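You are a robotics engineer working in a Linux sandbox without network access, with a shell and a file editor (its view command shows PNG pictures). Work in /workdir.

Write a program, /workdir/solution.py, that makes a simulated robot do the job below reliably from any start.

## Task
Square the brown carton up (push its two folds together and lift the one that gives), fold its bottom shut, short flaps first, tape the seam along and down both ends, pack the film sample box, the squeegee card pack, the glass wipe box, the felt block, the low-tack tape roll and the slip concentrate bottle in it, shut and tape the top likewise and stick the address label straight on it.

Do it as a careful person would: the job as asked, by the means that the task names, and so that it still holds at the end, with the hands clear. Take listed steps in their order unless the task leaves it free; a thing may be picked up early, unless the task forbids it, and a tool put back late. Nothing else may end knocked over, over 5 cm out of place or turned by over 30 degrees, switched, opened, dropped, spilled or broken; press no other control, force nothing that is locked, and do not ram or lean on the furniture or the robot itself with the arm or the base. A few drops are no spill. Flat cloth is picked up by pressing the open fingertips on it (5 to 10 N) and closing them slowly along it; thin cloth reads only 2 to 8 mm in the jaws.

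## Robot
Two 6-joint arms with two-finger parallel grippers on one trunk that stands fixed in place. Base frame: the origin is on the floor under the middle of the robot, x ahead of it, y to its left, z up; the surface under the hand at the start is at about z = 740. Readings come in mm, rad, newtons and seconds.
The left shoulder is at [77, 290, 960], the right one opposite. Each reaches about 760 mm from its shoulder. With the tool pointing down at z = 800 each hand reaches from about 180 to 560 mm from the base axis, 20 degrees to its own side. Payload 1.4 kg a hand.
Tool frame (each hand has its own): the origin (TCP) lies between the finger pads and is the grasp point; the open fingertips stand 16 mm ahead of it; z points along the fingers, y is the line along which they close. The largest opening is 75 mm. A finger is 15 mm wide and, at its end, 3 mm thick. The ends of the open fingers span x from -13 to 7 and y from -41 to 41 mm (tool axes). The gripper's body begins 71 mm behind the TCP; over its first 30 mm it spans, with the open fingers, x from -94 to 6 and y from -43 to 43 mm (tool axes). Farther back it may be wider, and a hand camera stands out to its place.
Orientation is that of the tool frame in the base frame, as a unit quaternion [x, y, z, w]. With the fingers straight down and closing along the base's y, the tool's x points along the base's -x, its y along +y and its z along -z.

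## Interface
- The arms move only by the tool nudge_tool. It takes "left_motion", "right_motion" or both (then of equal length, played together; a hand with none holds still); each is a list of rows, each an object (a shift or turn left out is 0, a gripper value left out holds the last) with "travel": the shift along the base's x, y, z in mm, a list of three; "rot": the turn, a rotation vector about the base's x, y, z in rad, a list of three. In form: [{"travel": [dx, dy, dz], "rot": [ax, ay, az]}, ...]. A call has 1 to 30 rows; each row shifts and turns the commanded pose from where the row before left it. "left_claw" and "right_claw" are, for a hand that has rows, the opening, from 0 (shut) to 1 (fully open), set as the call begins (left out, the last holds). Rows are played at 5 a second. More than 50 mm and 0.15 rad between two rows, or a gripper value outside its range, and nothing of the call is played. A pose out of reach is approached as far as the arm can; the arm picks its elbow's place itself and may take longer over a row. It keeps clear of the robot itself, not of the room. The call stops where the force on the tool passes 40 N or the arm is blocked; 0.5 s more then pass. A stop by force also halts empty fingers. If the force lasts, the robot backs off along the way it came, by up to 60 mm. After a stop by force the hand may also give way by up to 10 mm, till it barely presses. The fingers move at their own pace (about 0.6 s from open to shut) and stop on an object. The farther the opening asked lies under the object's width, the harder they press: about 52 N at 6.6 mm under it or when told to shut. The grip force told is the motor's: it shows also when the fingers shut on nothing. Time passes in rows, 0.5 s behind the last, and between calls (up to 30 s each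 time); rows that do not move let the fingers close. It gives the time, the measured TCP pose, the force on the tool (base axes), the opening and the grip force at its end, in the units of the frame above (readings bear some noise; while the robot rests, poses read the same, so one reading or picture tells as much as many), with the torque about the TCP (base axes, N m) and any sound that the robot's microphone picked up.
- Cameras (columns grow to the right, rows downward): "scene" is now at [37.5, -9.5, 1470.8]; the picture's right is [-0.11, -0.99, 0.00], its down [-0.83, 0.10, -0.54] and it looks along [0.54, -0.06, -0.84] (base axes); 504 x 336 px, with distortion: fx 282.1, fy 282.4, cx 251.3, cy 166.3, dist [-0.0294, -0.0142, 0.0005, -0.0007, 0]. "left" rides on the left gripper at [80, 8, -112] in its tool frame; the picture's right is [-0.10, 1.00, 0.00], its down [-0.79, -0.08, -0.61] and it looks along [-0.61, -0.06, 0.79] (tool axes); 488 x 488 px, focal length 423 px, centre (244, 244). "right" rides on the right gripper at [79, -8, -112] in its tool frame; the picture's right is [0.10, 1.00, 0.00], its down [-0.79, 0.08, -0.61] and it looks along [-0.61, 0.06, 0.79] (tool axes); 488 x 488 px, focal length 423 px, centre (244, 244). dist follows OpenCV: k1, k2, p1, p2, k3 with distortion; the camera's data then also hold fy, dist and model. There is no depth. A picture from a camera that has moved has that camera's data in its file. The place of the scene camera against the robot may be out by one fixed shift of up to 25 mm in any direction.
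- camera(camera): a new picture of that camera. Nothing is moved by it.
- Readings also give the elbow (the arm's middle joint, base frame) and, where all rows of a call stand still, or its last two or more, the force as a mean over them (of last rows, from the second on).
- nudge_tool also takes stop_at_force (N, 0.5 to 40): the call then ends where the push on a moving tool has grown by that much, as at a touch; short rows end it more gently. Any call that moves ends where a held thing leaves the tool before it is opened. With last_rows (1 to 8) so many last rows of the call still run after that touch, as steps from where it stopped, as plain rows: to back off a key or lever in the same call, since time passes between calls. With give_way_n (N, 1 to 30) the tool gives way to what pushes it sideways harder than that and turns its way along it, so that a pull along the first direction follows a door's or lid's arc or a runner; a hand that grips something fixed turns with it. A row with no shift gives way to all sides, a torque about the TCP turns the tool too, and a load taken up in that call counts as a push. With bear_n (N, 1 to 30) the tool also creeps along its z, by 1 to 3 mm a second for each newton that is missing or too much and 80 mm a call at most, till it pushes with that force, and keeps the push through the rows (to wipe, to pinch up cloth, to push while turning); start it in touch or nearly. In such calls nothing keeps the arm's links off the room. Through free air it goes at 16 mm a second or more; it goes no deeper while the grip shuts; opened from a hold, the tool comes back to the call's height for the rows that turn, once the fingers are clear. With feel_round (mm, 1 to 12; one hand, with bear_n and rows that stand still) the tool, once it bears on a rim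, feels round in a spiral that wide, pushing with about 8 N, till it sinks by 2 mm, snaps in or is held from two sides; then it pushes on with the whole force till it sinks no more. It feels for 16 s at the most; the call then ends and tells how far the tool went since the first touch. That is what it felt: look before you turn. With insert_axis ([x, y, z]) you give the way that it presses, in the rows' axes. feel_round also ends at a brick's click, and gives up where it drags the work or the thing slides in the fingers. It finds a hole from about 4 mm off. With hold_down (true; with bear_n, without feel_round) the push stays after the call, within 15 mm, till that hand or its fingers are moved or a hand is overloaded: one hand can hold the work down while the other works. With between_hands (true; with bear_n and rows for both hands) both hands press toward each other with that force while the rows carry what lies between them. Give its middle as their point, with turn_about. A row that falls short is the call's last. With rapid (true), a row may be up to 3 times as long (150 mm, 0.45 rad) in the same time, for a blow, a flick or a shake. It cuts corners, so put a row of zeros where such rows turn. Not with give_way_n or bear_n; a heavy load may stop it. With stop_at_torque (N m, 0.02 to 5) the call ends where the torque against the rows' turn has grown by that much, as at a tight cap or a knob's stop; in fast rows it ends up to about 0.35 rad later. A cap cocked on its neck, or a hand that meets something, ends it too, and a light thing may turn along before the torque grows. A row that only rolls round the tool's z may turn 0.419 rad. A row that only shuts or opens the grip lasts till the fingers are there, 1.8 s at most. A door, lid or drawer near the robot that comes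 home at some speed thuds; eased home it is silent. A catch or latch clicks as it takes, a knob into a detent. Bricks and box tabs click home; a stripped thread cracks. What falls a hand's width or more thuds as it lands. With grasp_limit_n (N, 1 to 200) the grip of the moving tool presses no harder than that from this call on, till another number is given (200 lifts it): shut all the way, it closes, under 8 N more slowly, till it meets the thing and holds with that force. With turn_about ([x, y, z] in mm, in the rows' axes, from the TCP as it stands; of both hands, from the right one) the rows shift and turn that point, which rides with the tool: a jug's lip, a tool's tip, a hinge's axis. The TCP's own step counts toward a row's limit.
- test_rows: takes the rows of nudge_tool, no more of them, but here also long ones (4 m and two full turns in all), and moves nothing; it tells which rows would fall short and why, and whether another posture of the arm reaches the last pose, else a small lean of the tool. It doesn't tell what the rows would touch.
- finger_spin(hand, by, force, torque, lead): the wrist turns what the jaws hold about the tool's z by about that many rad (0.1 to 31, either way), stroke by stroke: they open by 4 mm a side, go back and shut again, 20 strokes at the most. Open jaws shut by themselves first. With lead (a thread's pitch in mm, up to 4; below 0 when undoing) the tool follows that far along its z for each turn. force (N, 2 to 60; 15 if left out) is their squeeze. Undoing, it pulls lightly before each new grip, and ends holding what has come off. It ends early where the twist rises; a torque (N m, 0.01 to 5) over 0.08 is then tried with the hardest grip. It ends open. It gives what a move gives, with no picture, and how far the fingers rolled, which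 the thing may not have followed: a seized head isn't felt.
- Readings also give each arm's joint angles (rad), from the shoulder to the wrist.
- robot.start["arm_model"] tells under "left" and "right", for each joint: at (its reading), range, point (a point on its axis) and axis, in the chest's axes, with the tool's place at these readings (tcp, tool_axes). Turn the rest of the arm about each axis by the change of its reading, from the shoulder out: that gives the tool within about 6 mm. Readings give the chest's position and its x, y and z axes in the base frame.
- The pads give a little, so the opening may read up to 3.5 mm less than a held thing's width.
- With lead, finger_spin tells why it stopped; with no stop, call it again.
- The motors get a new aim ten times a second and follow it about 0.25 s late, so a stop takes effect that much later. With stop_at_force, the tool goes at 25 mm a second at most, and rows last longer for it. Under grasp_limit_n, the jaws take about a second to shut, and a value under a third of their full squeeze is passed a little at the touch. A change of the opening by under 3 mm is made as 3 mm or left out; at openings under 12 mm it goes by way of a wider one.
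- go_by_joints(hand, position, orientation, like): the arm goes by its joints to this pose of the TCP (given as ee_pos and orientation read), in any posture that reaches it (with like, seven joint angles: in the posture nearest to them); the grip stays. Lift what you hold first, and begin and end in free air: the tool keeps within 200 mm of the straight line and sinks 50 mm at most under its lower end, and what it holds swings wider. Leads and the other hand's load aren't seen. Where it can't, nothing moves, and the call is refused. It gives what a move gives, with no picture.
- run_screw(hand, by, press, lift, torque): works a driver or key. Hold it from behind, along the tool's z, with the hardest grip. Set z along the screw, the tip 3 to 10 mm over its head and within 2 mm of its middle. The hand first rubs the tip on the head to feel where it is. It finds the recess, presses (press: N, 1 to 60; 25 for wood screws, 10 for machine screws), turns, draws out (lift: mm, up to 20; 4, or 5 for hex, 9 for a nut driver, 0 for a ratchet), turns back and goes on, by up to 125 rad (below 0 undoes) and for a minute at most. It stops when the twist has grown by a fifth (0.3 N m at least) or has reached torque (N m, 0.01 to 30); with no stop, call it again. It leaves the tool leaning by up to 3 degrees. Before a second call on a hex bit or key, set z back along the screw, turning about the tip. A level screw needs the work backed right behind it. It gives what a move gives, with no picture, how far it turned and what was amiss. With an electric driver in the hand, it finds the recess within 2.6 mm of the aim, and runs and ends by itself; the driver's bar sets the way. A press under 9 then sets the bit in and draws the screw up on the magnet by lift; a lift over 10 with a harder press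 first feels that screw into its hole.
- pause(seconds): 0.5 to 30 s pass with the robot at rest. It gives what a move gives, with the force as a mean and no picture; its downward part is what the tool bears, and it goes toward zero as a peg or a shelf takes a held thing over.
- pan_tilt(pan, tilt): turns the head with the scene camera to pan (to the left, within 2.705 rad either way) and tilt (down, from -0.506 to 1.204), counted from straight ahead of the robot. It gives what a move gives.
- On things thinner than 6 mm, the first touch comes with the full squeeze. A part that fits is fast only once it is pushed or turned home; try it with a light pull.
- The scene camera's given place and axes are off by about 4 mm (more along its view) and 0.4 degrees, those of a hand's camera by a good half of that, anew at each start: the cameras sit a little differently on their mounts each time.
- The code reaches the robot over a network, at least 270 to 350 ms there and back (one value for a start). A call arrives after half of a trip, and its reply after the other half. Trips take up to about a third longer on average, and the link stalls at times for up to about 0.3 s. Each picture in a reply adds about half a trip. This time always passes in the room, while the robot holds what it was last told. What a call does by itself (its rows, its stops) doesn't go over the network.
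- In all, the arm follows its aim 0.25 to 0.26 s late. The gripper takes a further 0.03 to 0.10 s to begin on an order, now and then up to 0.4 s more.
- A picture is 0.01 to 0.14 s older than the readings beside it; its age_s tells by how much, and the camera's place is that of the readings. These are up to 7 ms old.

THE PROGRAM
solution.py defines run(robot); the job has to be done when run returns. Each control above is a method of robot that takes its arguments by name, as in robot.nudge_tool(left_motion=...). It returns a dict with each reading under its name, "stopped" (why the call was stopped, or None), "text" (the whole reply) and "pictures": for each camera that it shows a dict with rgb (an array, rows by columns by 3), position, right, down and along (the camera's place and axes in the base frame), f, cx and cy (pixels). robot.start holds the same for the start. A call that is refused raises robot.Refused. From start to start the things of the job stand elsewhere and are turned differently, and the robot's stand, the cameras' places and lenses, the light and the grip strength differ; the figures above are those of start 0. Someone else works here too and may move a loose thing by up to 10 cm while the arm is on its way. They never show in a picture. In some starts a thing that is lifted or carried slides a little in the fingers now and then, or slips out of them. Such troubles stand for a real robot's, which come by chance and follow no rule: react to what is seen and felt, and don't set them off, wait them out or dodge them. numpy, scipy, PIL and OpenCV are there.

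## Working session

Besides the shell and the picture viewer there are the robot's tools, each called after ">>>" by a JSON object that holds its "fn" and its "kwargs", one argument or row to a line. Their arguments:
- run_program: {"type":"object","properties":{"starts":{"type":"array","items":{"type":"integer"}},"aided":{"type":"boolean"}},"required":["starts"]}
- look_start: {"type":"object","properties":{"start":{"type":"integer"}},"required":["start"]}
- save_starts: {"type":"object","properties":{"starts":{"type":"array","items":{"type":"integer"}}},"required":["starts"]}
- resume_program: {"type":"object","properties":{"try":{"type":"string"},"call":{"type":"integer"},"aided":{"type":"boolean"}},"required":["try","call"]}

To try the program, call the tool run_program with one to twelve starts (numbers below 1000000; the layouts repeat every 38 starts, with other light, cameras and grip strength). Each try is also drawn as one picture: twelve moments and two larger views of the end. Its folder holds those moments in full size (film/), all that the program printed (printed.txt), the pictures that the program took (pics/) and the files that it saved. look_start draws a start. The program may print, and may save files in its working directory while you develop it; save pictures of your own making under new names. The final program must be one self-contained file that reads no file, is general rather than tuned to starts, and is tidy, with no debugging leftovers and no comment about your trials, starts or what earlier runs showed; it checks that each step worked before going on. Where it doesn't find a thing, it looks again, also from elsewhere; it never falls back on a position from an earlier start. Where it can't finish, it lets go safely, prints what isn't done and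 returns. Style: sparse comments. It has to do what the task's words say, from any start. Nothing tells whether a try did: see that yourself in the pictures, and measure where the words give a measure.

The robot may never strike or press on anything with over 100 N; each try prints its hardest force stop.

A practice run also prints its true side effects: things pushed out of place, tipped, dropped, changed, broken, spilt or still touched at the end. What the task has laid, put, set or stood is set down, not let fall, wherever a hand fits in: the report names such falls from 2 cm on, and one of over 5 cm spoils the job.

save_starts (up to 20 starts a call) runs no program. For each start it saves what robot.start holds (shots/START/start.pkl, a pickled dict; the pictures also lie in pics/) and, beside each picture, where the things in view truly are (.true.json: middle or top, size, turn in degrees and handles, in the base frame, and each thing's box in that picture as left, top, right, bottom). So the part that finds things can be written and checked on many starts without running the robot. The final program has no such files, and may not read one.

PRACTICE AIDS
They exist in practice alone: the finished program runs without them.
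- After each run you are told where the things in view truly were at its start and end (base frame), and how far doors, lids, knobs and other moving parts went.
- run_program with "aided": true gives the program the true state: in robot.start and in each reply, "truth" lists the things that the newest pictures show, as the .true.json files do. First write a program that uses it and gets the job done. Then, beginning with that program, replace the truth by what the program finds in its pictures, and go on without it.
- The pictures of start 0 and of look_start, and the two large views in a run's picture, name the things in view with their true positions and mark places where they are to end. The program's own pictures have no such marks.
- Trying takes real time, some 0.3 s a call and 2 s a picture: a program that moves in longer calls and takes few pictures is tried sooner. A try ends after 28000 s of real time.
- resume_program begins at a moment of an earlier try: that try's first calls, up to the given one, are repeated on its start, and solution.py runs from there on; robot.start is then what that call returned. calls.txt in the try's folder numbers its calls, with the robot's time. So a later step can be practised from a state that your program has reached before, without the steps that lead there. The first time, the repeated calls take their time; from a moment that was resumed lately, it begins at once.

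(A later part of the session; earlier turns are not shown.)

>>> {"fn": "resume_program", "kwargs": {
  "try": "runs/031_start15",
  "call": 129,
  "aided": true
}}

```text
start 15: the program ran to its end; ended at 328 s after 24 calls; force stops 0; side effects: none; picture: runs/032_start15/film.png
truly, at the start (base frame, mm): brown carton middle [445.0, 35.0, 742.0], turned -90.0 degrees; film sample box middle [599.0, 401.0, 758.0], turned -113.0 degrees; brown carton inside top [400.0, 35.0, 818.0], turned -90.0 degrees; squeegee card pack middle [481.0, 327.0, 749.0], turned 11.0 degrees; glass wipe box middle [629.0, 127.0, 754.0], turned 49.0 degrees; felt block middle [365.0, 252.0, 752.0], turned 155.0 degrees; low-tack tape roll middle [314.0, 398.0, 749.0], turned 112.0 degrees; slip concentrate bottle middle [697.0, 279.0, 775.0], turned -142.0 degrees; brown carton left bottom flap middle [360.0, 70.0, 748.0], turned to 0.0 degrees (shut 90.0, open 0.0); brown carton back bottom flap middle [356.0, -115.0, 751.0], turned to 0.0 degrees (shut 90.0, open 0.0); brown carton front bottom flap middle [356.0, 35.0, 742.0], turned to 0.0 degrees (shut 90.0, open 0.0); brown carton left wall middle [445.0, 70.0, 748.0], turned to 2.0 degrees (shut 90.0, open 0.0); brown carton back wall middle [445.0, -115.0, 751.0], turned to 178.0 degrees (shut 90.0, open 0.0); brown carton left top flap middle [530.0, 70.0, 748.0], turned to 0.0 degrees (shut 90.0, open 0.0); brown carton front top flap middle [534.0, 35.0, 742.0], turned to 0.0 degrees (shut 90.0, open 0.0); brown carton back top flap middle [534.0, -115.0, 751.0], turned to 0.0 degrees (shut 90.0, open 0.0)
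truly, at the end (base frame, mm): brown carton middle [294.0, -32.0, 866.0], turned -73.0 degrees; film sample box middle [599.0, 401.0, 758.0], turned -113.0 degrees; squeegee card pack middle [481.0, 327.0, 749.0], turned 11.0 degrees; glass wipe box middle [629.0, 127.0, 754.0], turned 49.0 degrees; felt block middle [365.0, 252.0, 752.0], turned 155.0 degrees; low-tack tape roll middle [314.0, 398.0, 749.0], turned 112.0 degrees; slip concentrate bottle middle [697.0, 279.0, 775.0], turned -142.0 degrees; address label middle [630.0, -285.0, 815.0], turned -90.0 degrees; brown carton front bottom flap middle [323.0, -23.0, 940.0], turned to 52.6 degrees (shut 90.0, open 0.0); brown carton left bottom flap middle [345.0, 59.0, 914.0], turned to 88.1 degrees (shut 90.0, open 0.0); brown carton left wall middle [335.0, 96.0, 866.0], turned to 88.7 degrees (shut 90.0, open 0.0); brown carton front top flap middle [294.0, -32.0, 778.0], turned to 1.2 degrees (shut 90.0, open 0.0); red tape gun middle [469.0, -396.0, 769.0], turned 2.0 degrees
truly, parts that move: brown carton left bottom flap turns from 90 (shut) to 0 (open) degrees: 0 at the start, 0 to 155.4 on the way, 88.1 at the end; brown carton back bottom flap turns from 90 (shut) to 0 (open) degrees: 0 at the start, -4.4 to 90.3 on the way, 53.1 at the end; brown carton front bottom flap turns from 90 (shut) to 0 (open) degrees: 0 at the start, -1.4 to 89.9 on the way, 52.6 at the end; brown carton left wall turns from 90 (shut) to 0 (open) degrees: 2 at the start, 2 to 88.9 on the way, 88.7 at the end; brown carton back wall turns from 90 (shut) to 0 (open) degrees: 178 at the start, 87.5 to 178 on the way, 91.3 at the end; brown carton left top flap turns from 90 (shut) to 0 (open) degrees: 0 at the start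, 0 to 0 on the way, 0 at the end; brown carton front top flap turns from 90 (shut) to 0 (open) degrees: 0 at the start, -2.6 to 4.7 on the way, 1.2 at the end; brown carton back top flap turns from 90 (shut) to 0 (open) degrees: 0 at the start, -2.4 to 6.1 on the way, 4.5 at the end
survey 272s box 387,-9,866 yaw-75 sh87 Bb-4 Lb85 Rb97 | l e0,-3,-1 F0,0,0 r e-4,-1,-8 F0,0,-1 
   choose fold the front bottom flap [21.65, 'left', 0, -30]
press 283s box 401,-7,866 yaw-75 sh88 Bb-4 Fb14 Lb85 Rb86 Bt6 Ft-2 | l e-4,-3,7 F-3,-1,10 r e-4,3,-6 F0,0,-2 
press 285s box 369,-9,866 yaw-74 sh89 Bb-4 Fb86 Lb89 Rb89 Ft4 | l e-5,1,-32 F3,-1,4 r e-4,3,-6 F0,0,-2 
press 288s box 340,-19,866 yaw-73 sh89 Bb-4 Fb89 Lb89 Rb89 Ft2 | l e-4,5,-9 F1,0,3 r e-4,3,-6 F0,0,-2 
survey 302s box 370,-10,866 yaw-73 sh88 Bb-4 Fb52 Lb88 Rb86 | l e0,1,-4 F1,0,-1 r e-4,4,-6 F0,0,-2 
   choose fold the back bottom flap [14.53, 'left', 180, -30]
press 308s box 355,-14,866 yaw-73 sh88 Bb10 Fb52 Lb88 Rb86 Bt-2 | l e6,2,7 F3,0,7 r e-4,4,-6 F0,0,-2 
press 311s box 364,-12,866 yaw-73 sh89 Bb59 Fb59 Rb88 | l e-2,0,2 F-1,-1,10 r e-4,4,-6 F0,0,-2 
press 313s box 358,-14,866 yaw-73 sh89 Bb90 Fb79 Lb90 Rb90 Ft3 | l e6,5,5 F1,1,12 r e-4,4,-6 F0,0,-2 
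survey 327s box 367,-11,866 yaw-73 sh89 Bb53 Fb52 Lb88 Rb88 | l e-1,-1,-6 F1,0,-2 r e-4,4,-6 F0,0,-2 
CK long 327.1 call +24
```

```bash
cd /workdir; wc -l src/*.py; cat src/ORDER; ls exp tools ck
```

```text
   29 src/base0.py
  290 src/bot.py
   47 src/cam.py
  166 src/dev.py
  144 src/fold.py
  123 src/geom.py
  129 src/room.py
   43 src/shapes.py
  971 total
src/geom.py src/cam.py src/room.py src/bot.py src/shapes.py src/fold.py
ck:
15_103.4_390.9.pkl
15_103.6_391.9.pkl
15_105.3_376.1.pkl
15_108.0_395.2.pkl
15_116.5_410.0.pkl
15_125.7_207.0.pkl
15_128.9_392.9.pkl
15_152.5_389.1.pkl
15_160.6_393.7.pkl
15_162.7_424.3.pkl
15_163.5_206.4.pkl
15_174.9_394.1.pkl
15_215.1_208.0.pkl
15_25.5_424.3.pkl
15_26.2_444.6.pkl
15_271.8_207.4.pkl
15_273.8_456.4.pkl
15_327.1_416.1.pkl
15_39.5_450.7.pkl
15_51.9_195.3.pkl
15_59.1_450.4.pkl
15_6.5_441.1.pkl
15_70.9_507.7.pkl
15_83.1_507.8.pkl
15_83.4_464.9.pkl
15_88.4_465.4.pkl
15_91.0_247.1.pkl
15_94.3_421.4.pkl
15_94.8_380.8.pkl
15_95.9_494.8.pkl
15_97.8_373.2.pkl

exp:
b1.py
e1.py
e2.py
e3.py
e4.py
e5.py
f1.py
f2.py
f3.py
g1.py
g2.py
g3.py
g4.py
t1.py
t2.py
t3.py
t4.py
t5.py
t6.py
t7.py
t8.py
t9.py

tools:
dry.py
fitcal.py
last.sh
lib.py
mk.sh
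mont.py
up.py
```

```bash
cd /workdir; cat src/geom.py src/cam.py src/room.py
```

```text
import itertools
import math
import re
import numpy as np
import cv2
from scipy import ndimage, optimize
from scipy.spatial.transform import Rotation

SIDES = ('left', 'right')
SIGN = {'left': 1.0, 'right': -1.0}
OTHER = {'left': 'right', 'right': 'left'}
TABLE = 740.0
EX, EY, EZ = np.eye(3)
rad, deg = math.radians, math.degrees


def vec(*a):
    return np.array(a, float)


def norm(v):
    return float(np.linalg.norm(v))


def unit(v):
    return np.asarray(v, float) / norm(v)


def wrap(a, period=2 * math.pi):
    return (a + period / 2) % period - period / 2


def rot(axis, angle):
    return Rotation.from_rotvec(unit(axis) * angle).as_matrix()


def rotvec(R):
    return Rotation.from_matrix(R[:3, :3]).as_rotvec()


def pose(p=(0, 0, 0), R=np.eye(3)):
    T = np.eye(4)
    T[:3, :3], T[:3, 3] = R, p
    return T


def inv(T):
    return pose(-T[:3, :3].T @ T[:3, 3], T[:3, :3].T)


def apply(T, p):
    return np.asarray(p, float) @ T[:3, :3].T + T[:3, 3]


def shifted(T, d):
    return pose(T[:3, 3] + d, T[:3, :3])


def turned(T, axis, angle, about=None):
    about = T[:3, 3] if about is None else about
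    R = rot(axis, angle)
    return pose(about + R @ (T[:3, 3] - about), R @ T[:3, :3])


def blend(A, B, t):
    w = rotvec(B[:3, :3] @ A[:3, :3].T)
    return pose(A[:3, 3] + t * (B[:3, 3] - A[:3, 3]), Rotation.from_rotvec(w * t).as_matrix() @ A[:3, :3])


def facing(z, x):
    """Tool axes with the fingers along z and the camera side towards x."""
    z = unit(z)
    x = unit(np.asarray(x, float) - z * np.dot(x, z))
    return np.column_stack([x, np.cross(z, x), z])


# ---------------------------------------------------------------- arm kinematics

UPPER, FORE, FORE_BEND, WRIST, TOOL = 264.0, 252.2, 0.2402, 73.9, vec(44.0, 0.0, 166.4)
LOW = vec(-2.583, -1.535, 0.035, -1.535, 0.035, -2.059)
HIGH = vec(3.019, 2.059, 3.054, 1.535, 3.106, 2.059)


def arm_points(side, q):
    """Shoulder, elbow, the two wrist points and the tool pose for six joint angles."""
    s = SIGN[side]
    r = vec(math.cos(q[0]), -s * math.sin(q[0]), 0)
    t = np.cross(EZ, r)

    def along(a):
        return r * math.sin(a) + EZ * math.cos(a)
    shoulder = vec(60, s * 300, 960) + 20 * r
    elbow = shoulder + UPPER * along(q[1])
    wrist = elbow + FORE * along(q[1] + q[2] - FORE_BEND)
    a = q[1] + q[2] + q[3]
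    palm = wrist + WRIST * along(a)
    yaw_axis = along(a - math.pi / 2)
    R = rot(yaw_axis, s * (q[4] - math.pi / 2)) @ np.column_stack([-yaw_axis, t, along(a)]) @ rot(EZ, -s * q[5])
    return shoulder, elbow, wrist, palm, pose(palm + R @ TOOL, R)


def solve_arm(side, T):
    """Joint angles for a tool pose and their least distance from a limit (negative: out of reach)."""
    s = SIGN[side]
    R = T[:3, :3]
    w = T[:3, 3] - R @ TOOL - vec(60, s * 300, 960)
    q0 = math.atan2(-s * w[1], w[0])
    r = vec(math.cos(q0), -s * math.sin(q0), 0)
    t = vec(-r[1], r[0], 0)
    z = R[:, 2]
    a = math.atan2(-(z @ r), -z[2]) + math.pi
    a = a - 2 * math.pi if a > 1.6 * math.pi else a
    q4 = math.pi / 2 + s * math.asin(np.clip(z @ t, -1, 1))
    u, v = w @ r - 20 - WRIST * math.sin(a), w[2] - WRIST * math.cos(a)
    c = (u * u + v * v - UPPER ** 2 - FORE ** 2) / (2 * UPPER * FORE)
    bend = math.acos(np.clip(c, -1, 1))
    q1 = math.atan2(u, v) - math.atan2(FORE * math.sin(bend), UPPER + FORE * math.cos(bend))
    q2 = bend + FORE_BEND
    x0 = r * math.cos(a) - EZ * math.sin(a)
    q5 = -s * math.atan2(-(R[:, 1] @ x0), R[:, 0] @ x0)
    q = vec(q0, q1, q2, a - q1 - q2, q4, q5)
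    margin = min((q - LOW).min(), (HIGH - q).min(), bend - 0.15 if c < 1 else 0.85 - c)
    return q, float(margin)


# ---------------------------------------------------------------- pictures

class View:
    """A picture with its camera's lens and pose (x right, y down, z along)."""

    def __init__(self, picture):
        self.rgb = np.asarray(picture['rgb'], np.float32)
        x, z = unit(picture['right']), unit(picture['along'])
        x = unit(x - z * (x @ z))
        self.pose = pose(picture['position'], np.column_stack([x, np.cross(z, x), z]))
        self.focal = vec(picture['f'], picture.get('fy', picture['f']))
        self.centre = vec(picture['cx'], picture['cy'])
        self.dist = np.asarray(picture.get('dist', np.zeros(5)), float)
        self.size = vec(self.rgb.shape[1], self.rgb.shape[0])

    def bend(self, u):
        k1, k2, p1, p2, k3 = self.dist
        x, y = u[..., 0], u[..., 1]
        r = np.minimum(x * x + y * y, 2.0)
        return np.stack([x * k + 2 * p1 * x * y + p2 * (r + 2 * x * x), y * k + p1 * (r + 2 * y * y) + 2 * p2 * x * y], -1)

    def project(self, points, camera=None):
        c = apply(inv(self.pose if camera is None else camera), points)
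        return self.bend(c[..., :2] / np.maximum(c[..., 2:], 1.0)) * self.focal + self.centre

    def rays(self, pixels):
        d = (np.asarray(pixels, float) - self.centre) / self.focal
        u = d.copy()
        for _ in range(8):
            u += d - self.bend(u)
        return np.concatenate([u, np.ones_like(u[..., :1])], -1) @ self.pose[:3, :3].T

    def on_level(self, pixels, z):
        d = self.rays(pixels)
        return self.pose[:3, 3] + d * ((z - self.pose[2, 3]) / d[..., 2:])

    def inside(self, pixels, border=2):
        return ((pixels >= border) & (pixels <= self.size - 1 - border)).all(-1)


def sample(image, pixels):
    m = np.asarray(pixels, np.float32).reshape(-1, 1, 2)
    out = [cv2.remap(image, m[i:i + 30000], None, cv2.INTER_LINEAR, borderMode=cv2.BORDER_REPLICATE) for i in range(0, len(m), 30000)]
    return np.concatenate(out).reshape(np.shape(pixels)[:-1] + image.shape[2:])


# ---------------------------------------------------------------- keeping clear

BODY = [(pose((-30, 0, 700)), vec(200, 410, 170)), (pose((0, 0, 1200)), vec(45, 45, 400))]
REACH = vec(450, 450, 350, 220, 190, 110)


def block(T, low, high):
    """A solid box given by two corners in the frame T."""
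    low, high = np.asarray(low, float), np.asarray(high, float)
    return T @ pose((low + high) / 2), abs(high - low) / 2


def beads(solids, size):
    """Balls that fill the solids: rows of x, y, z, radius."""
    out = []
    for T, half in solids:
        n = np.maximum(1, np.round(2 * half / size)).astype(int)
        cells = np.stack(np.meshgrid(*[(2 * np.arange(k) + 1) / k - 1 for k in n]), -1).reshape(-1, 3) * half
        out += [np.c_[apply(T, cells), np.full(len(cells), 0.8 * norm(half / n))]]
    return np.concatenate(out)


def hand_balls(side, opening):
    w, c = opening / 2, 8 * SIGN[side]
    balls = [(-44, 0, -135, 32), (-44, 0, -105, 33), (5, c, -122, 11), (30, c, -120, 11), (55, c, -118, 11), (86, c, -118, 19)]
    for s in (-1, 1):
        balls += [(x, 24 * s, -72, 25) for x in (-72, -44, -16)] + [(x, s * (w + 12), -52, 17) for x in (-72, -40, -8)]
        balls += [(-8, s * (w + 6), -27, 15), (-32, s * (w + 4), -31, 11), (-6, s * (w + 1), -6, 10), (0, s * w, 10, 6)]
    return np.array(balls, float)


def arm_balls(side, Q, tool):
    """Centres and radii of the balls that stand for an arm, for many postures at once."""
    s = SIGN[side]
    q = np.atleast_2d(Q).T[..., None]
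    r = np.cos(q[0]) * EX - s * np.sin(q[0]) * EY
    t = s * np.sin(q[0]) * EX + np.cos(q[0]) * EY

    def along(a):
        return r * np.sin(a) + EZ * np.cos(a)
    shoulder = vec(60, s * 300, 960) + 20 * r
    elbow = shoulder + UPPER * along(q[1])
    knee = elbow + 60 * along(q[1] + q[2] - math.pi / 2)
    wrist = elbow + FORE * along(q[1] + q[2] - FORE_BEND)
    a, yaw, roll = q[1] + q[2] + q[3], s * (q[4] - math.pi / 2), -s * q[5]
    link, back = along(a), along(a - math.pi / 2)
    palm = wrist + WRIST * link
    across, z = t * np.cos(yaw) - link * np.sin(yaw), link * np.cos(yaw) + t * np.sin(yaw)
    axes = np.stack([across * np.sin(roll) - back * np.cos(roll), across * np.cos(roll) + back * np.sin(roll), z], 1)
    links = [(shoulder + (elbow - shoulder) * k, 42) for k in (0.5, 0.75)] + [(elbow, 48), (knee, 42)]
    links += [(knee + (wrist - knee) * k, 33) for k in (0.2, 0.4, 0.6, 0.8, 1)]
    links += [((wrist + palm) / 2, 33), (palm, 35), (palm + 45 * back, 32), (palm + 72 * back, 33)]
    centres = np.concatenate([np.stack([p for p, _ in links], 1), palm[:, None] + (tool[:, :3] + TOOL) @ axes], 1)
    return centres, np.r_[[k for _, k in links], tool[:, 3]]


def distances(points, solids):
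    """Distance of each point from the nearest solid (negative inside)."""
    best = np.full(points.shape[:-1], 1e3)
    for T, half in solids:
        d = abs((points - T[:3, 3]) @ T[:3, :3]) - half
        best = np.minimum(best, np.sqrt((np.maximum(d, 0) ** 2).sum(-1)) + np.minimum(d.max(-1), 0))
    return best


def ball_gaps(first, second):
    (a, ra), (b, rb) = first, second
    d = (a * a).sum(-1)[:, :, None] + (b * b).sum(-1)[:, None] - 2 * a @ b.transpose(0, 2, 1)
    return (np.sqrt(np.maximum(d, 0)) - ra[:, None] - rb).min((1, 2))


def line(a, b, step=18.0):
    return np.linspace(a, b, 2 + int(norm((b - a) * REACH) / step))


def find_way(start, goal, free):
    """Joint-space corners of a path from start to goal on which free() holds, or None."""
    def joins(a, b):
        return free(line(a, b)).all()
    if joins(start, goal):
        return [start, goal]
    rng = np.random.default_rng(1)
    trees = [([start], [-1]), ([goal], [-1])]

    def grow(tree, target):
        nodes, parents = tree
        k = int(np.argmin((((np.array(nodes) - target) * REACH) ** 2).sum(1)))
        steps = line(nodes[k], target)[:40]
        good = int(np.argmin(np.r_[free(steps), False])) - 1
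        if good < 1:
            return False
        for i in [*range(6, good, 6), good]:
            nodes.append(steps[i])
            parents.append(k)
            k = len(nodes) - 1
        return np.allclose(nodes[-1], target)

    def branch(tree):
        k, out = len(tree[0]) - 1, []
        while k >= 0:
            out.append(tree[0][k])
            k = tree[1][k]
        return out
    for n in range(900):
        spread = 0.3 + n / 400
        target = start + (goal - start) * rng.random() + rng.normal(size=6) * spread
        size = len(trees[n % 2][0])
        grow(trees[n % 2], np.clip(target, LOW + 0.1, HIGH - 0.1))
        if len(trees[n % 2][0]) > size and grow(trees[1 - n % 2], trees[n % 2][0][-1]):
            path = branch(trees[0])[::-1] + branch(trees[1])[1:]
            break
    else:
        return None
    for _ in range(60):
        if len(path) < 3:
            break
        i, j = sorted(rng.choice(len(path) - 1, 2, replace=False))
        a, b = (path[k] + (path[k + 1] - path[k]) * rng.random() for k in (i, j))
        if joins(a, b):
            path = path[:i + 1] + [a, b] + path[j + 1:]
    k = 0
    while k + 2 < len(path):
        if joins(path[k], path[k + 2]):
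            del path[k + 1]
        else:
            k += 1
    return path
```

```bash
cd /workdir; cat src/bot.py src/shapes.py
```

```text
# ---------------------------------------------------------------- motion

class Trouble(Exception):
    pass


TIP = vec(0, 0, 16)
STIFFNESS = vec(80, 80, 80, 10, 10, 10)
LAG = np.radians([0.25, 0.6, 0.55, 0.35, 0.5, 0.4])
PLAY = np.radians([0.16, 0.04, 0.02, 0.04, 0.04, 0.05])
FLEX = np.radians([0.0, -0.04, -0.06, -0.5, -0.3, -0.1])
SKEW_SPREAD = np.r_[np.radians([1.5, 1.5, 1.5, 2.5, 2.5, 2.5]), np.radians([0.04, 0.08, 0.3, 0.3]),
                    4, 4, 4, np.radians([0.5] * 3), 2, 2, 2, np.radians([0.25] * 3)]


def small(x):
    return pose(x[:3], Rotation.from_rotvec(x[3:6]).as_matrix())


def twist(T):
    return np.r_[T[:3, 3], rotvec(T)]


def joint_axes(side, q):
    s = SIGN[side]
    shoulder, elbow, wrist, palm, T = arm_points(side, q)
    t = vec(s * math.sin(q[0]), math.cos(q[0]), 0)
    axes = np.array([-s * EZ, t, t, t, s * unit(np.cross(palm - wrist, t)), -s * T[:3, 2]])
    return np.array([vec(60, s * 300, 960), shoulder, elbow, wrist, palm, palm]), axes, T


def torques(side, q, point, force):
    """Joint torques (N m) made by a force at a point."""
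    origins, axes, _ = joint_axes(side, q)
    return (np.cross(point - origins, force) * axes).sum(1) / 1000


def own_weight(side, q):
    shoulder, elbow, wrist, palm, T = arm_points(side, q)
    origins, axes, _ = joint_axes(side, q)
    total = np.zeros(6)
    for count, mass, point in ((2, 1.2, (shoulder + elbow) / 2), (3, 1.0, (elbow + wrist) / 2), (4, 0.45, wrist),
                               (5, 0.4, palm), (6, 0.7, apply(T, (-38, 0, -95)))):
        total[:count] += (np.cross(point - origins, -9.81e-3 * mass * EZ) * axes).sum(1)[:count]
    return total


class Arm:
    """One arm: what it was told, and how its true pose differs from its readings."""

    def __init__(self, side, reading):
        self.side = side
        self.skew = np.zeros(len(SKEW_SPREAD))
        self.sent = reading
        self.way = np.zeros(6)
        self.trim = np.zeros(6)
        self.load = (0.0, np.zeros(3))
        self.press, self.contact = np.zeros(3), TIP
        self.opening, self.holds = 75.0, np.zeros((0, 4))
        self.aim = self.true(reading)

    def balls(self, Q, opening=None):
        hand = hand_balls(self.side, self.opening if opening is None else opening)
        return arm_balls(self.side, Q, np.r_[hand, self.holds])

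    def carried(self, q):
        """Joint torques from the thing in the hand and from the push that is asked for."""
        weight, centre = self.load
        if not weight and not self.press.any():
            return np.zeros(6)
        T = arm_points(self.side, q)[4]
        return torques(self.side, q, apply(T, centre), -weight * EZ) + torques(self.side, q, apply(T, self.contact), -self.press)

    def bent(self, q, skew, way):
        flex = FLEX + np.r_[0, skew[6:10], 0]
        return skew[:6] - flex * (own_weight(self.side, q) + self.carried(q)) - PLAY * way

    def mount(self, skew):
        foot = pose((60, SIGN[self.side] * 300, 960))
        return foot @ small(skew[10:16]) @ inv(foot)

    def true(self, reading, skew=None, way=None):
        skew, way = self.skew if skew is None else skew, self.way if way is None else way
        q = solve_arm(self.side, reading)[0]
        bent = arm_points(self.side, q + self.bent(q, skew, way))[4]
        return self.mount(skew) @ bent @ inv(arm_points(self.side, q)[4]) @ reading

    def joints(self, T):
        """Motor angles that bring the tool truly to T, and their distance from the limits."""
        q, margin = solve_arm(self.side, inv(self.mount(self.skew)) @ T)
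        reach = min(q[2] - FORE_BEND - 0.15, margin if q[2] <= FORE_BEND + 1e-6 else 9)
        q = q - self.bent(q, self.skew, self.way)
        return q, float(min((q - LOW).min(), (HIGH - q).min(), reach))

    def reached(self, q):
        return self.true(arm_points(self.side, q)[4])

    def order(self, T, press):
        """The pose to command next, with friction and load allowed for."""
        self.way = np.clip(self.way + (self.joints(T)[0] - self.joints(self.aim)[0]) / rad(0.15), -1, 1)
        self.aim, self.press = T, press
        q = self.joints(T)[0]
        q = q + LAG * self.way + self.trim - self.carried(q) / STIFFNESS
        self.sent = arm_points(self.side, np.clip(q, LOW + 0.012, HIGH - 0.012))[4]
        return self.sent


class Bot:
    """Both arms, moved in true base coordinates."""

    def __init__(self, robot):
        self.robot = robot
        self.last = robot.start
        self.arm = {h: Arm(h, self.reading(h)) for h in SIDES}
        self.solids = {}

    def reading(self, h):
        return pose(self.last[h + '_ee_pos'], Rotation.from_quat(self.last[h + '_orientation']).as_matrix())

    def at(self, h):
        return self.arm[h].true(self.reading(h))

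    def aim(self, h):
        return self.arm[h].aim

    def width(self, h):
        return self.last[h + '_width']

    def error(self, h):
        return self.at(h)[:3, 3] - self.aim(h)[:3, 3]

    def push(self, h):
        """The outer force on the tool, from how far the joints stand off their aims."""
        arm = self.arm[h]
        q = solve_arm(h, self.reading(h))[0]
        off = (q - solve_arm(h, arm.sent)[0] + LAG * arm.way) * STIFFNESS - arm.carried(q)
        point = apply(self.at(h), arm.contact)
        J = np.column_stack([torques(h, q, point, e) for e in np.eye(3)])
        noise = LAG * STIFFNESS
        return np.linalg.lstsq(J / noise[:, None], off / noise, rcond=None)[0] - arm.press

    def move(self, left=None, right=None, speed=180.0, spin=0.6, claw=None, rest=0, press=None, least=1, **options):
        """Play lists of poses, both hands in step; returns why it stopped early, or None."""
        paths = {h: [p] if isinstance(p, np.ndarray) else list(p) for h, p in zip(SIDES, (left, right)) if p is not None}
        for h in [*(claw or {}), *(press or {})]:
            paths.setdefault(h, [self.aim(h)])
        tracks = {h: [self.aim(h)] for h in paths}
        for k in range(max(len(p) for p in paths.values())):
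            ends = {h: (tracks[h][-1], p[min(k, len(p) - 1)]) for h, p in paths.items()}
            n = max(max(norm(b[:3, 3] - a[:3, 3]) / speed, norm(rotvec(b @ inv(a))) / spin) for a, b in ends.values())
            n = max(1, math.ceil(5 * n - 1e-6), least)
            for h, (a, b) in ends.items():
                tracks[h] += [blend(a, b, (i + 1) / n) for i in range(n)]
        for h, t in tracks.items():
            t += [t[-1]] * rest
            worst = min((self.arm[h].joints(T) for T in t), key=lambda a: a[1])
            if worst[1] < -0.01: print('  !! margin', h, round(worst[1], 2), [round(float(a), 2) for a in worst[0]]) #DEV
        count = len(next(iter(tracks.values()))) - 1
        chunk = math.ceil(count / math.ceil(count / 26))
        ramp = np.minimum(np.arange(count + 1) / (count - rest), 1)[:, None]
        for h in tracks:
            now = self.arm[h].press
            tracks[h] = list(zip(tracks[h], now + ramp * (np.asarray((press or {}).get(h, now)) - now)))
        for i in range(0, count, chunk):
            stop = self.play({h: t[i:i + chunk + 1] for h, t in tracks.items()}, claw or {}, options)
            if stop:
                return stop
        return None

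    def play(self, tracks, claw, options):
        orders = {h: [self.arm[h].sent] + [self.arm[h].order(*step) for step in t[1:]] for h, t in tracks.items()}
        while len(next(iter(orders.values()))) > 1:
            fine = {h: o[:1] for h, o in orders.items()}
            for k in range(len(next(iter(orders.values()))) - 1):
                n = max(max(norm(o[k + 1][:3, 3] - o[k][:3, 3]) / 49.5, norm(rotvec(o[k + 1] @ inv(o[k]))) / 0.149) for o in orders.values())
                n = max(1, math.ceil(n))
                for h, o in orders.items():
                    fine[h] += [blend(o[k], o[k + 1], (i + 1) / n) for i in range(n)]
            call = {h + '_motion': [{'travel': (B[:3, 3] - A[:3, 3]).tolist(), 'rot': rotvec(B @ inv(A)).tolist()}
                                    for A, B in zip(o[:30], o[1:31])] for h, o in fine.items()}
            call.update({h + '_claw': float(np.clip(w / 75.0, 0, 1)) for h, w in claw.items()})
            self.last = self.robot.nudge_tool(**call, **options)
            for h, w in claw.items():
                self.arm[h].opening = max(w, min(self.width(h), self.arm[h].opening))
            self.log(tracks) #DEV
            stop = self.last['stopped'] or ('out of reach' if 'out of reach' in self.last['text'] else None)
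            if not stop:
                orders = {h: o[30:] for h, o in fine.items()}
            elif 'left the tool' in stop and not any(self.arm[h].load[0] for h in tracks):
                row = int(re.search(r'row (\d+)', stop)[1])
                orders = {h: [self.reading(h)] + o[min(row, len(o) - 1):] for h, o in fine.items()}
            else:
                for h in tracks:
                    self.resync(h)
                return stop
        return None

    def pause(self, seconds):
        self.last = self.robot.pause(seconds=seconds)

    def resync(self, h):
        arm = self.arm[h]
        arm.sent, arm.way, arm.trim, arm.press = self.reading(h), np.zeros(6), np.zeros(6), np.zeros(3)
        arm.aim = self.at(h)

    def settle(self, *hands, within=1.5, tries=3):
        """In free air: trim the orders till the hands are where they were sent."""
        for _ in range(tries):
            off = [h for h in hands if norm(self.error(h)) > within]
            if not off:
                break
            for h in off:
                arm = self.arm[h]
                arm.trim = np.clip(arm.trim + 0.8 * (arm.joints(arm.aim)[0] - solve_arm(h, self.reading(h))[0]), -0.15, 0.15)
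            self.move(**{h: self.aim(h) for h in off})

    def posture(self, h, T=None):
        return solve_arm(h, self.aim(h) if T is None else T)[0]

    def gaps(self, h, Q, skip=(), other=None, opening=None, instead=None):
        """Least distance of an arm from the room and from the other arm, for each posture."""
        mine = centres, radii = self.arm[h].balls(Q, opening)
        solids = [s for name, group in {**self.solids, **(instead or {})}.items() if name not in skip for s in group]
        gap = (distances(centres, solids) - radii).min(1)
        gap = np.minimum(gap, (distances(centres[:, 2:], BODY) - radii[2:]).min(1) - 5)
        gap = np.minimum(gap, ball_gaps((centres[:, :2], radii[:2]), (centres[:, 9:], radii[9:])))
        if 'table' not in skip:
            gap = np.minimum(gap, (centres[..., 2] - radii).min(1) - TABLE)
        if 'arm' not in skip:
            gap = np.minimum(gap, ball_gaps(mine, self.arm[OTHER[h]].balls(self.posture(OTHER[h]) if other is None else other)) - 5)
        return gap

    def merit(self, h, poses, enough=25.0, **how):
        """How well an arm can take these poses, in mm of clearance; negative where it cannot."""
        solved = [self.arm[h].joints(T) for T in poses]
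        slack = min(m for _, m in solved) - 0.03
        if slack < 0:
            return 100 * slack - 100
        return min(float(self.gaps(h, np.array([self.posture(h, T) for T in poses]), **how).min()), 200 * slack, enough)

    def travel(self, left=None, right=None, claw=None, clear=28.0, speed=240.0):
        """Go to poses through free air, round whatever is known to stand in the way."""
        goals = {h: T for h, T in zip(SIDES, (left, right)) if T is not None}
        claw = claw or {}
        ends = {h: (self.posture(h), self.posture(h, T)) for h, T in goals.items()}

        def test(h, other=None):
            opening = max(self.arm[h].opening, claw.get(h, 0))
            (a, b), need = ends[h], self.gaps(h, np.array(ends[h]), other=other, opening=opening) - 1
            limit = min(0.12, *[(np.minimum(q - LOW, HIGH - q)).min() - 1e-3 for q in ends[h]])

            def free(Q):
                ramp = np.minimum(*[k + 0.2 * np.linalg.norm((Q - q) * REACH, axis=1) for k, q in zip(need, (a, b))])
                inside = (np.minimum(Q - LOW, HIGH - Q).min(1) > limit) & (Q[:, 2] > min(0.5, a[2], b[2]) - 1e-3)
                return inside & (self.gaps(h, Q, other=other, opening=opening) > np.minimum(clear, ramp))
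            return free
        for order in [list(goals), list(goals)[::-1]][:len(goals)]:
            ways, other = {}, None
            for h in order:
                blocked = self.gaps(h, ends[h][1], skip=[*self.solids, 'table'], other=other)[0] < -3
                ways[h] = None if blocked else find_way(*ends[h], test(h, other))
                other = ends[h][1]
            if all(ways.values()):
                break
        else:
            raise Trouble('no free way for the %s arm' % ' and '.join(goals))
        paths = {h: self.rows_along(h, ways[h], goals[h], speed) for h in order}
        if len(paths) == 2:
            n = max(map(len, paths.values()))
            both = {h: p + p[-1:] * (n - len(p)) for h, p in paths.items()}
            gaps = ball_gaps(*[self.arm[h].balls(np.array([self.posture(h, T) for T in p])) for h, p in both.items()])
            if gaps.min() > min(50.0, gaps[0] - 1, gaps[-1] - 1):
                return self.move(**both, claw=claw, speed=245, spin=0.745)
        for h, path in paths.items():
            stop = self.move(**{h: path}, claw={k: w for k, w in claw.items() if k == h}, speed=245, spin=0.745)
            if stop:
                return stop
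        return None

    def rows_along(self, h, way, goal, speed):
        """Poses a row apart along a joint-space path, easing off at its corners."""
        poses = []
        for a, b in zip(way, way[1:]):
            Ts = [arm_points(h, q)[4] for q in np.linspace(a, b, 9)]
            n = 8 * max(max(norm(B[:3, 3] - A[:3, 3]), 300 * norm(rotvec(B @ inv(A)))) for A, B in zip(Ts, Ts[1:])) / (0.17 * speed)
            steps = np.linspace(0, 1, math.ceil(n + 1e-6) + 1)[1:]
            poses += [arm_points(h, a + (b - a) * t)[4] for t in steps]
        return poses[:-1] + [goal]


# ---------------------------------------------------------------- the things

LENGTH, WIDTH, FLAP, BOARD = 220.0, 150.0, 75.5, 3.5
RIM = {'front': 50.5, 'back': 50.5, 'left': 46.8, 'right': 46.8}
END = {'top': 1.0, 'bottom': -1.0}
SHORT, LONG = ('left', 'right'), ('front', 'back')


def wall_frames(B, shear):
    """For each wall its inner face's frame (x along it, y outward, z to the top) and its length."""
    across = vec(-math.cos(shear), math.sin(shear), 0)
    out = {}
    for name, middle, along, size in (('front', across * WIDTH / 2, EX, LENGTH), ('back', -across * WIDTH / 2, -EX, LENGTH),
                                      ('left', -EX * LENGTH / 2, across, WIDTH), ('right', EX * LENGTH / 2, -across, WIDTH)):
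        out[name] = B @ pose(middle, np.column_stack([along, np.cross(EZ, along), EZ])), size
    return out


def flap_frame(W, wall, end, angle):
    """A flap's frame at its crease: y outward, z to its free edge."""
    return W @ pose((0, 0, END[end] * RIM[wall]), rot(EY, 0 if end == 'top' else math.pi) @ rot(EX, angle))


class Carton:
    """Where the carton is (x to its right wall, z to its top), how square, and how its flaps stand."""

    def __init__(self, B, shear):
        self.pose, self.shear = B, shear
        self.flaps = {(wall, end): 0.0 for wall in RIM for end in END}

    def crease(self, wall, end, angle=0.0):
        return flap_frame(wall_frames(self.pose, self.shear)[wall][0], wall, end, angle)

    def flap(self, wall, end):
        half = (LENGTH if wall in LONG else WIDTH) / 2
        return block(self.crease(wall, end, self.flaps[wall, end]), (-half, 0, 0), (half, BOARD, FLAP))

    def solids(self, but=()):
        walls = [block(W, (-size / 2, 0, -RIM[wall]), (size / 2, BOARD, RIM[wall]))
                 for wall, (W, size) in wall_frames(self.pose, self.shear).items()]
        return walls + [self.flap(*key) for key in self.flaps if key not in but]
```

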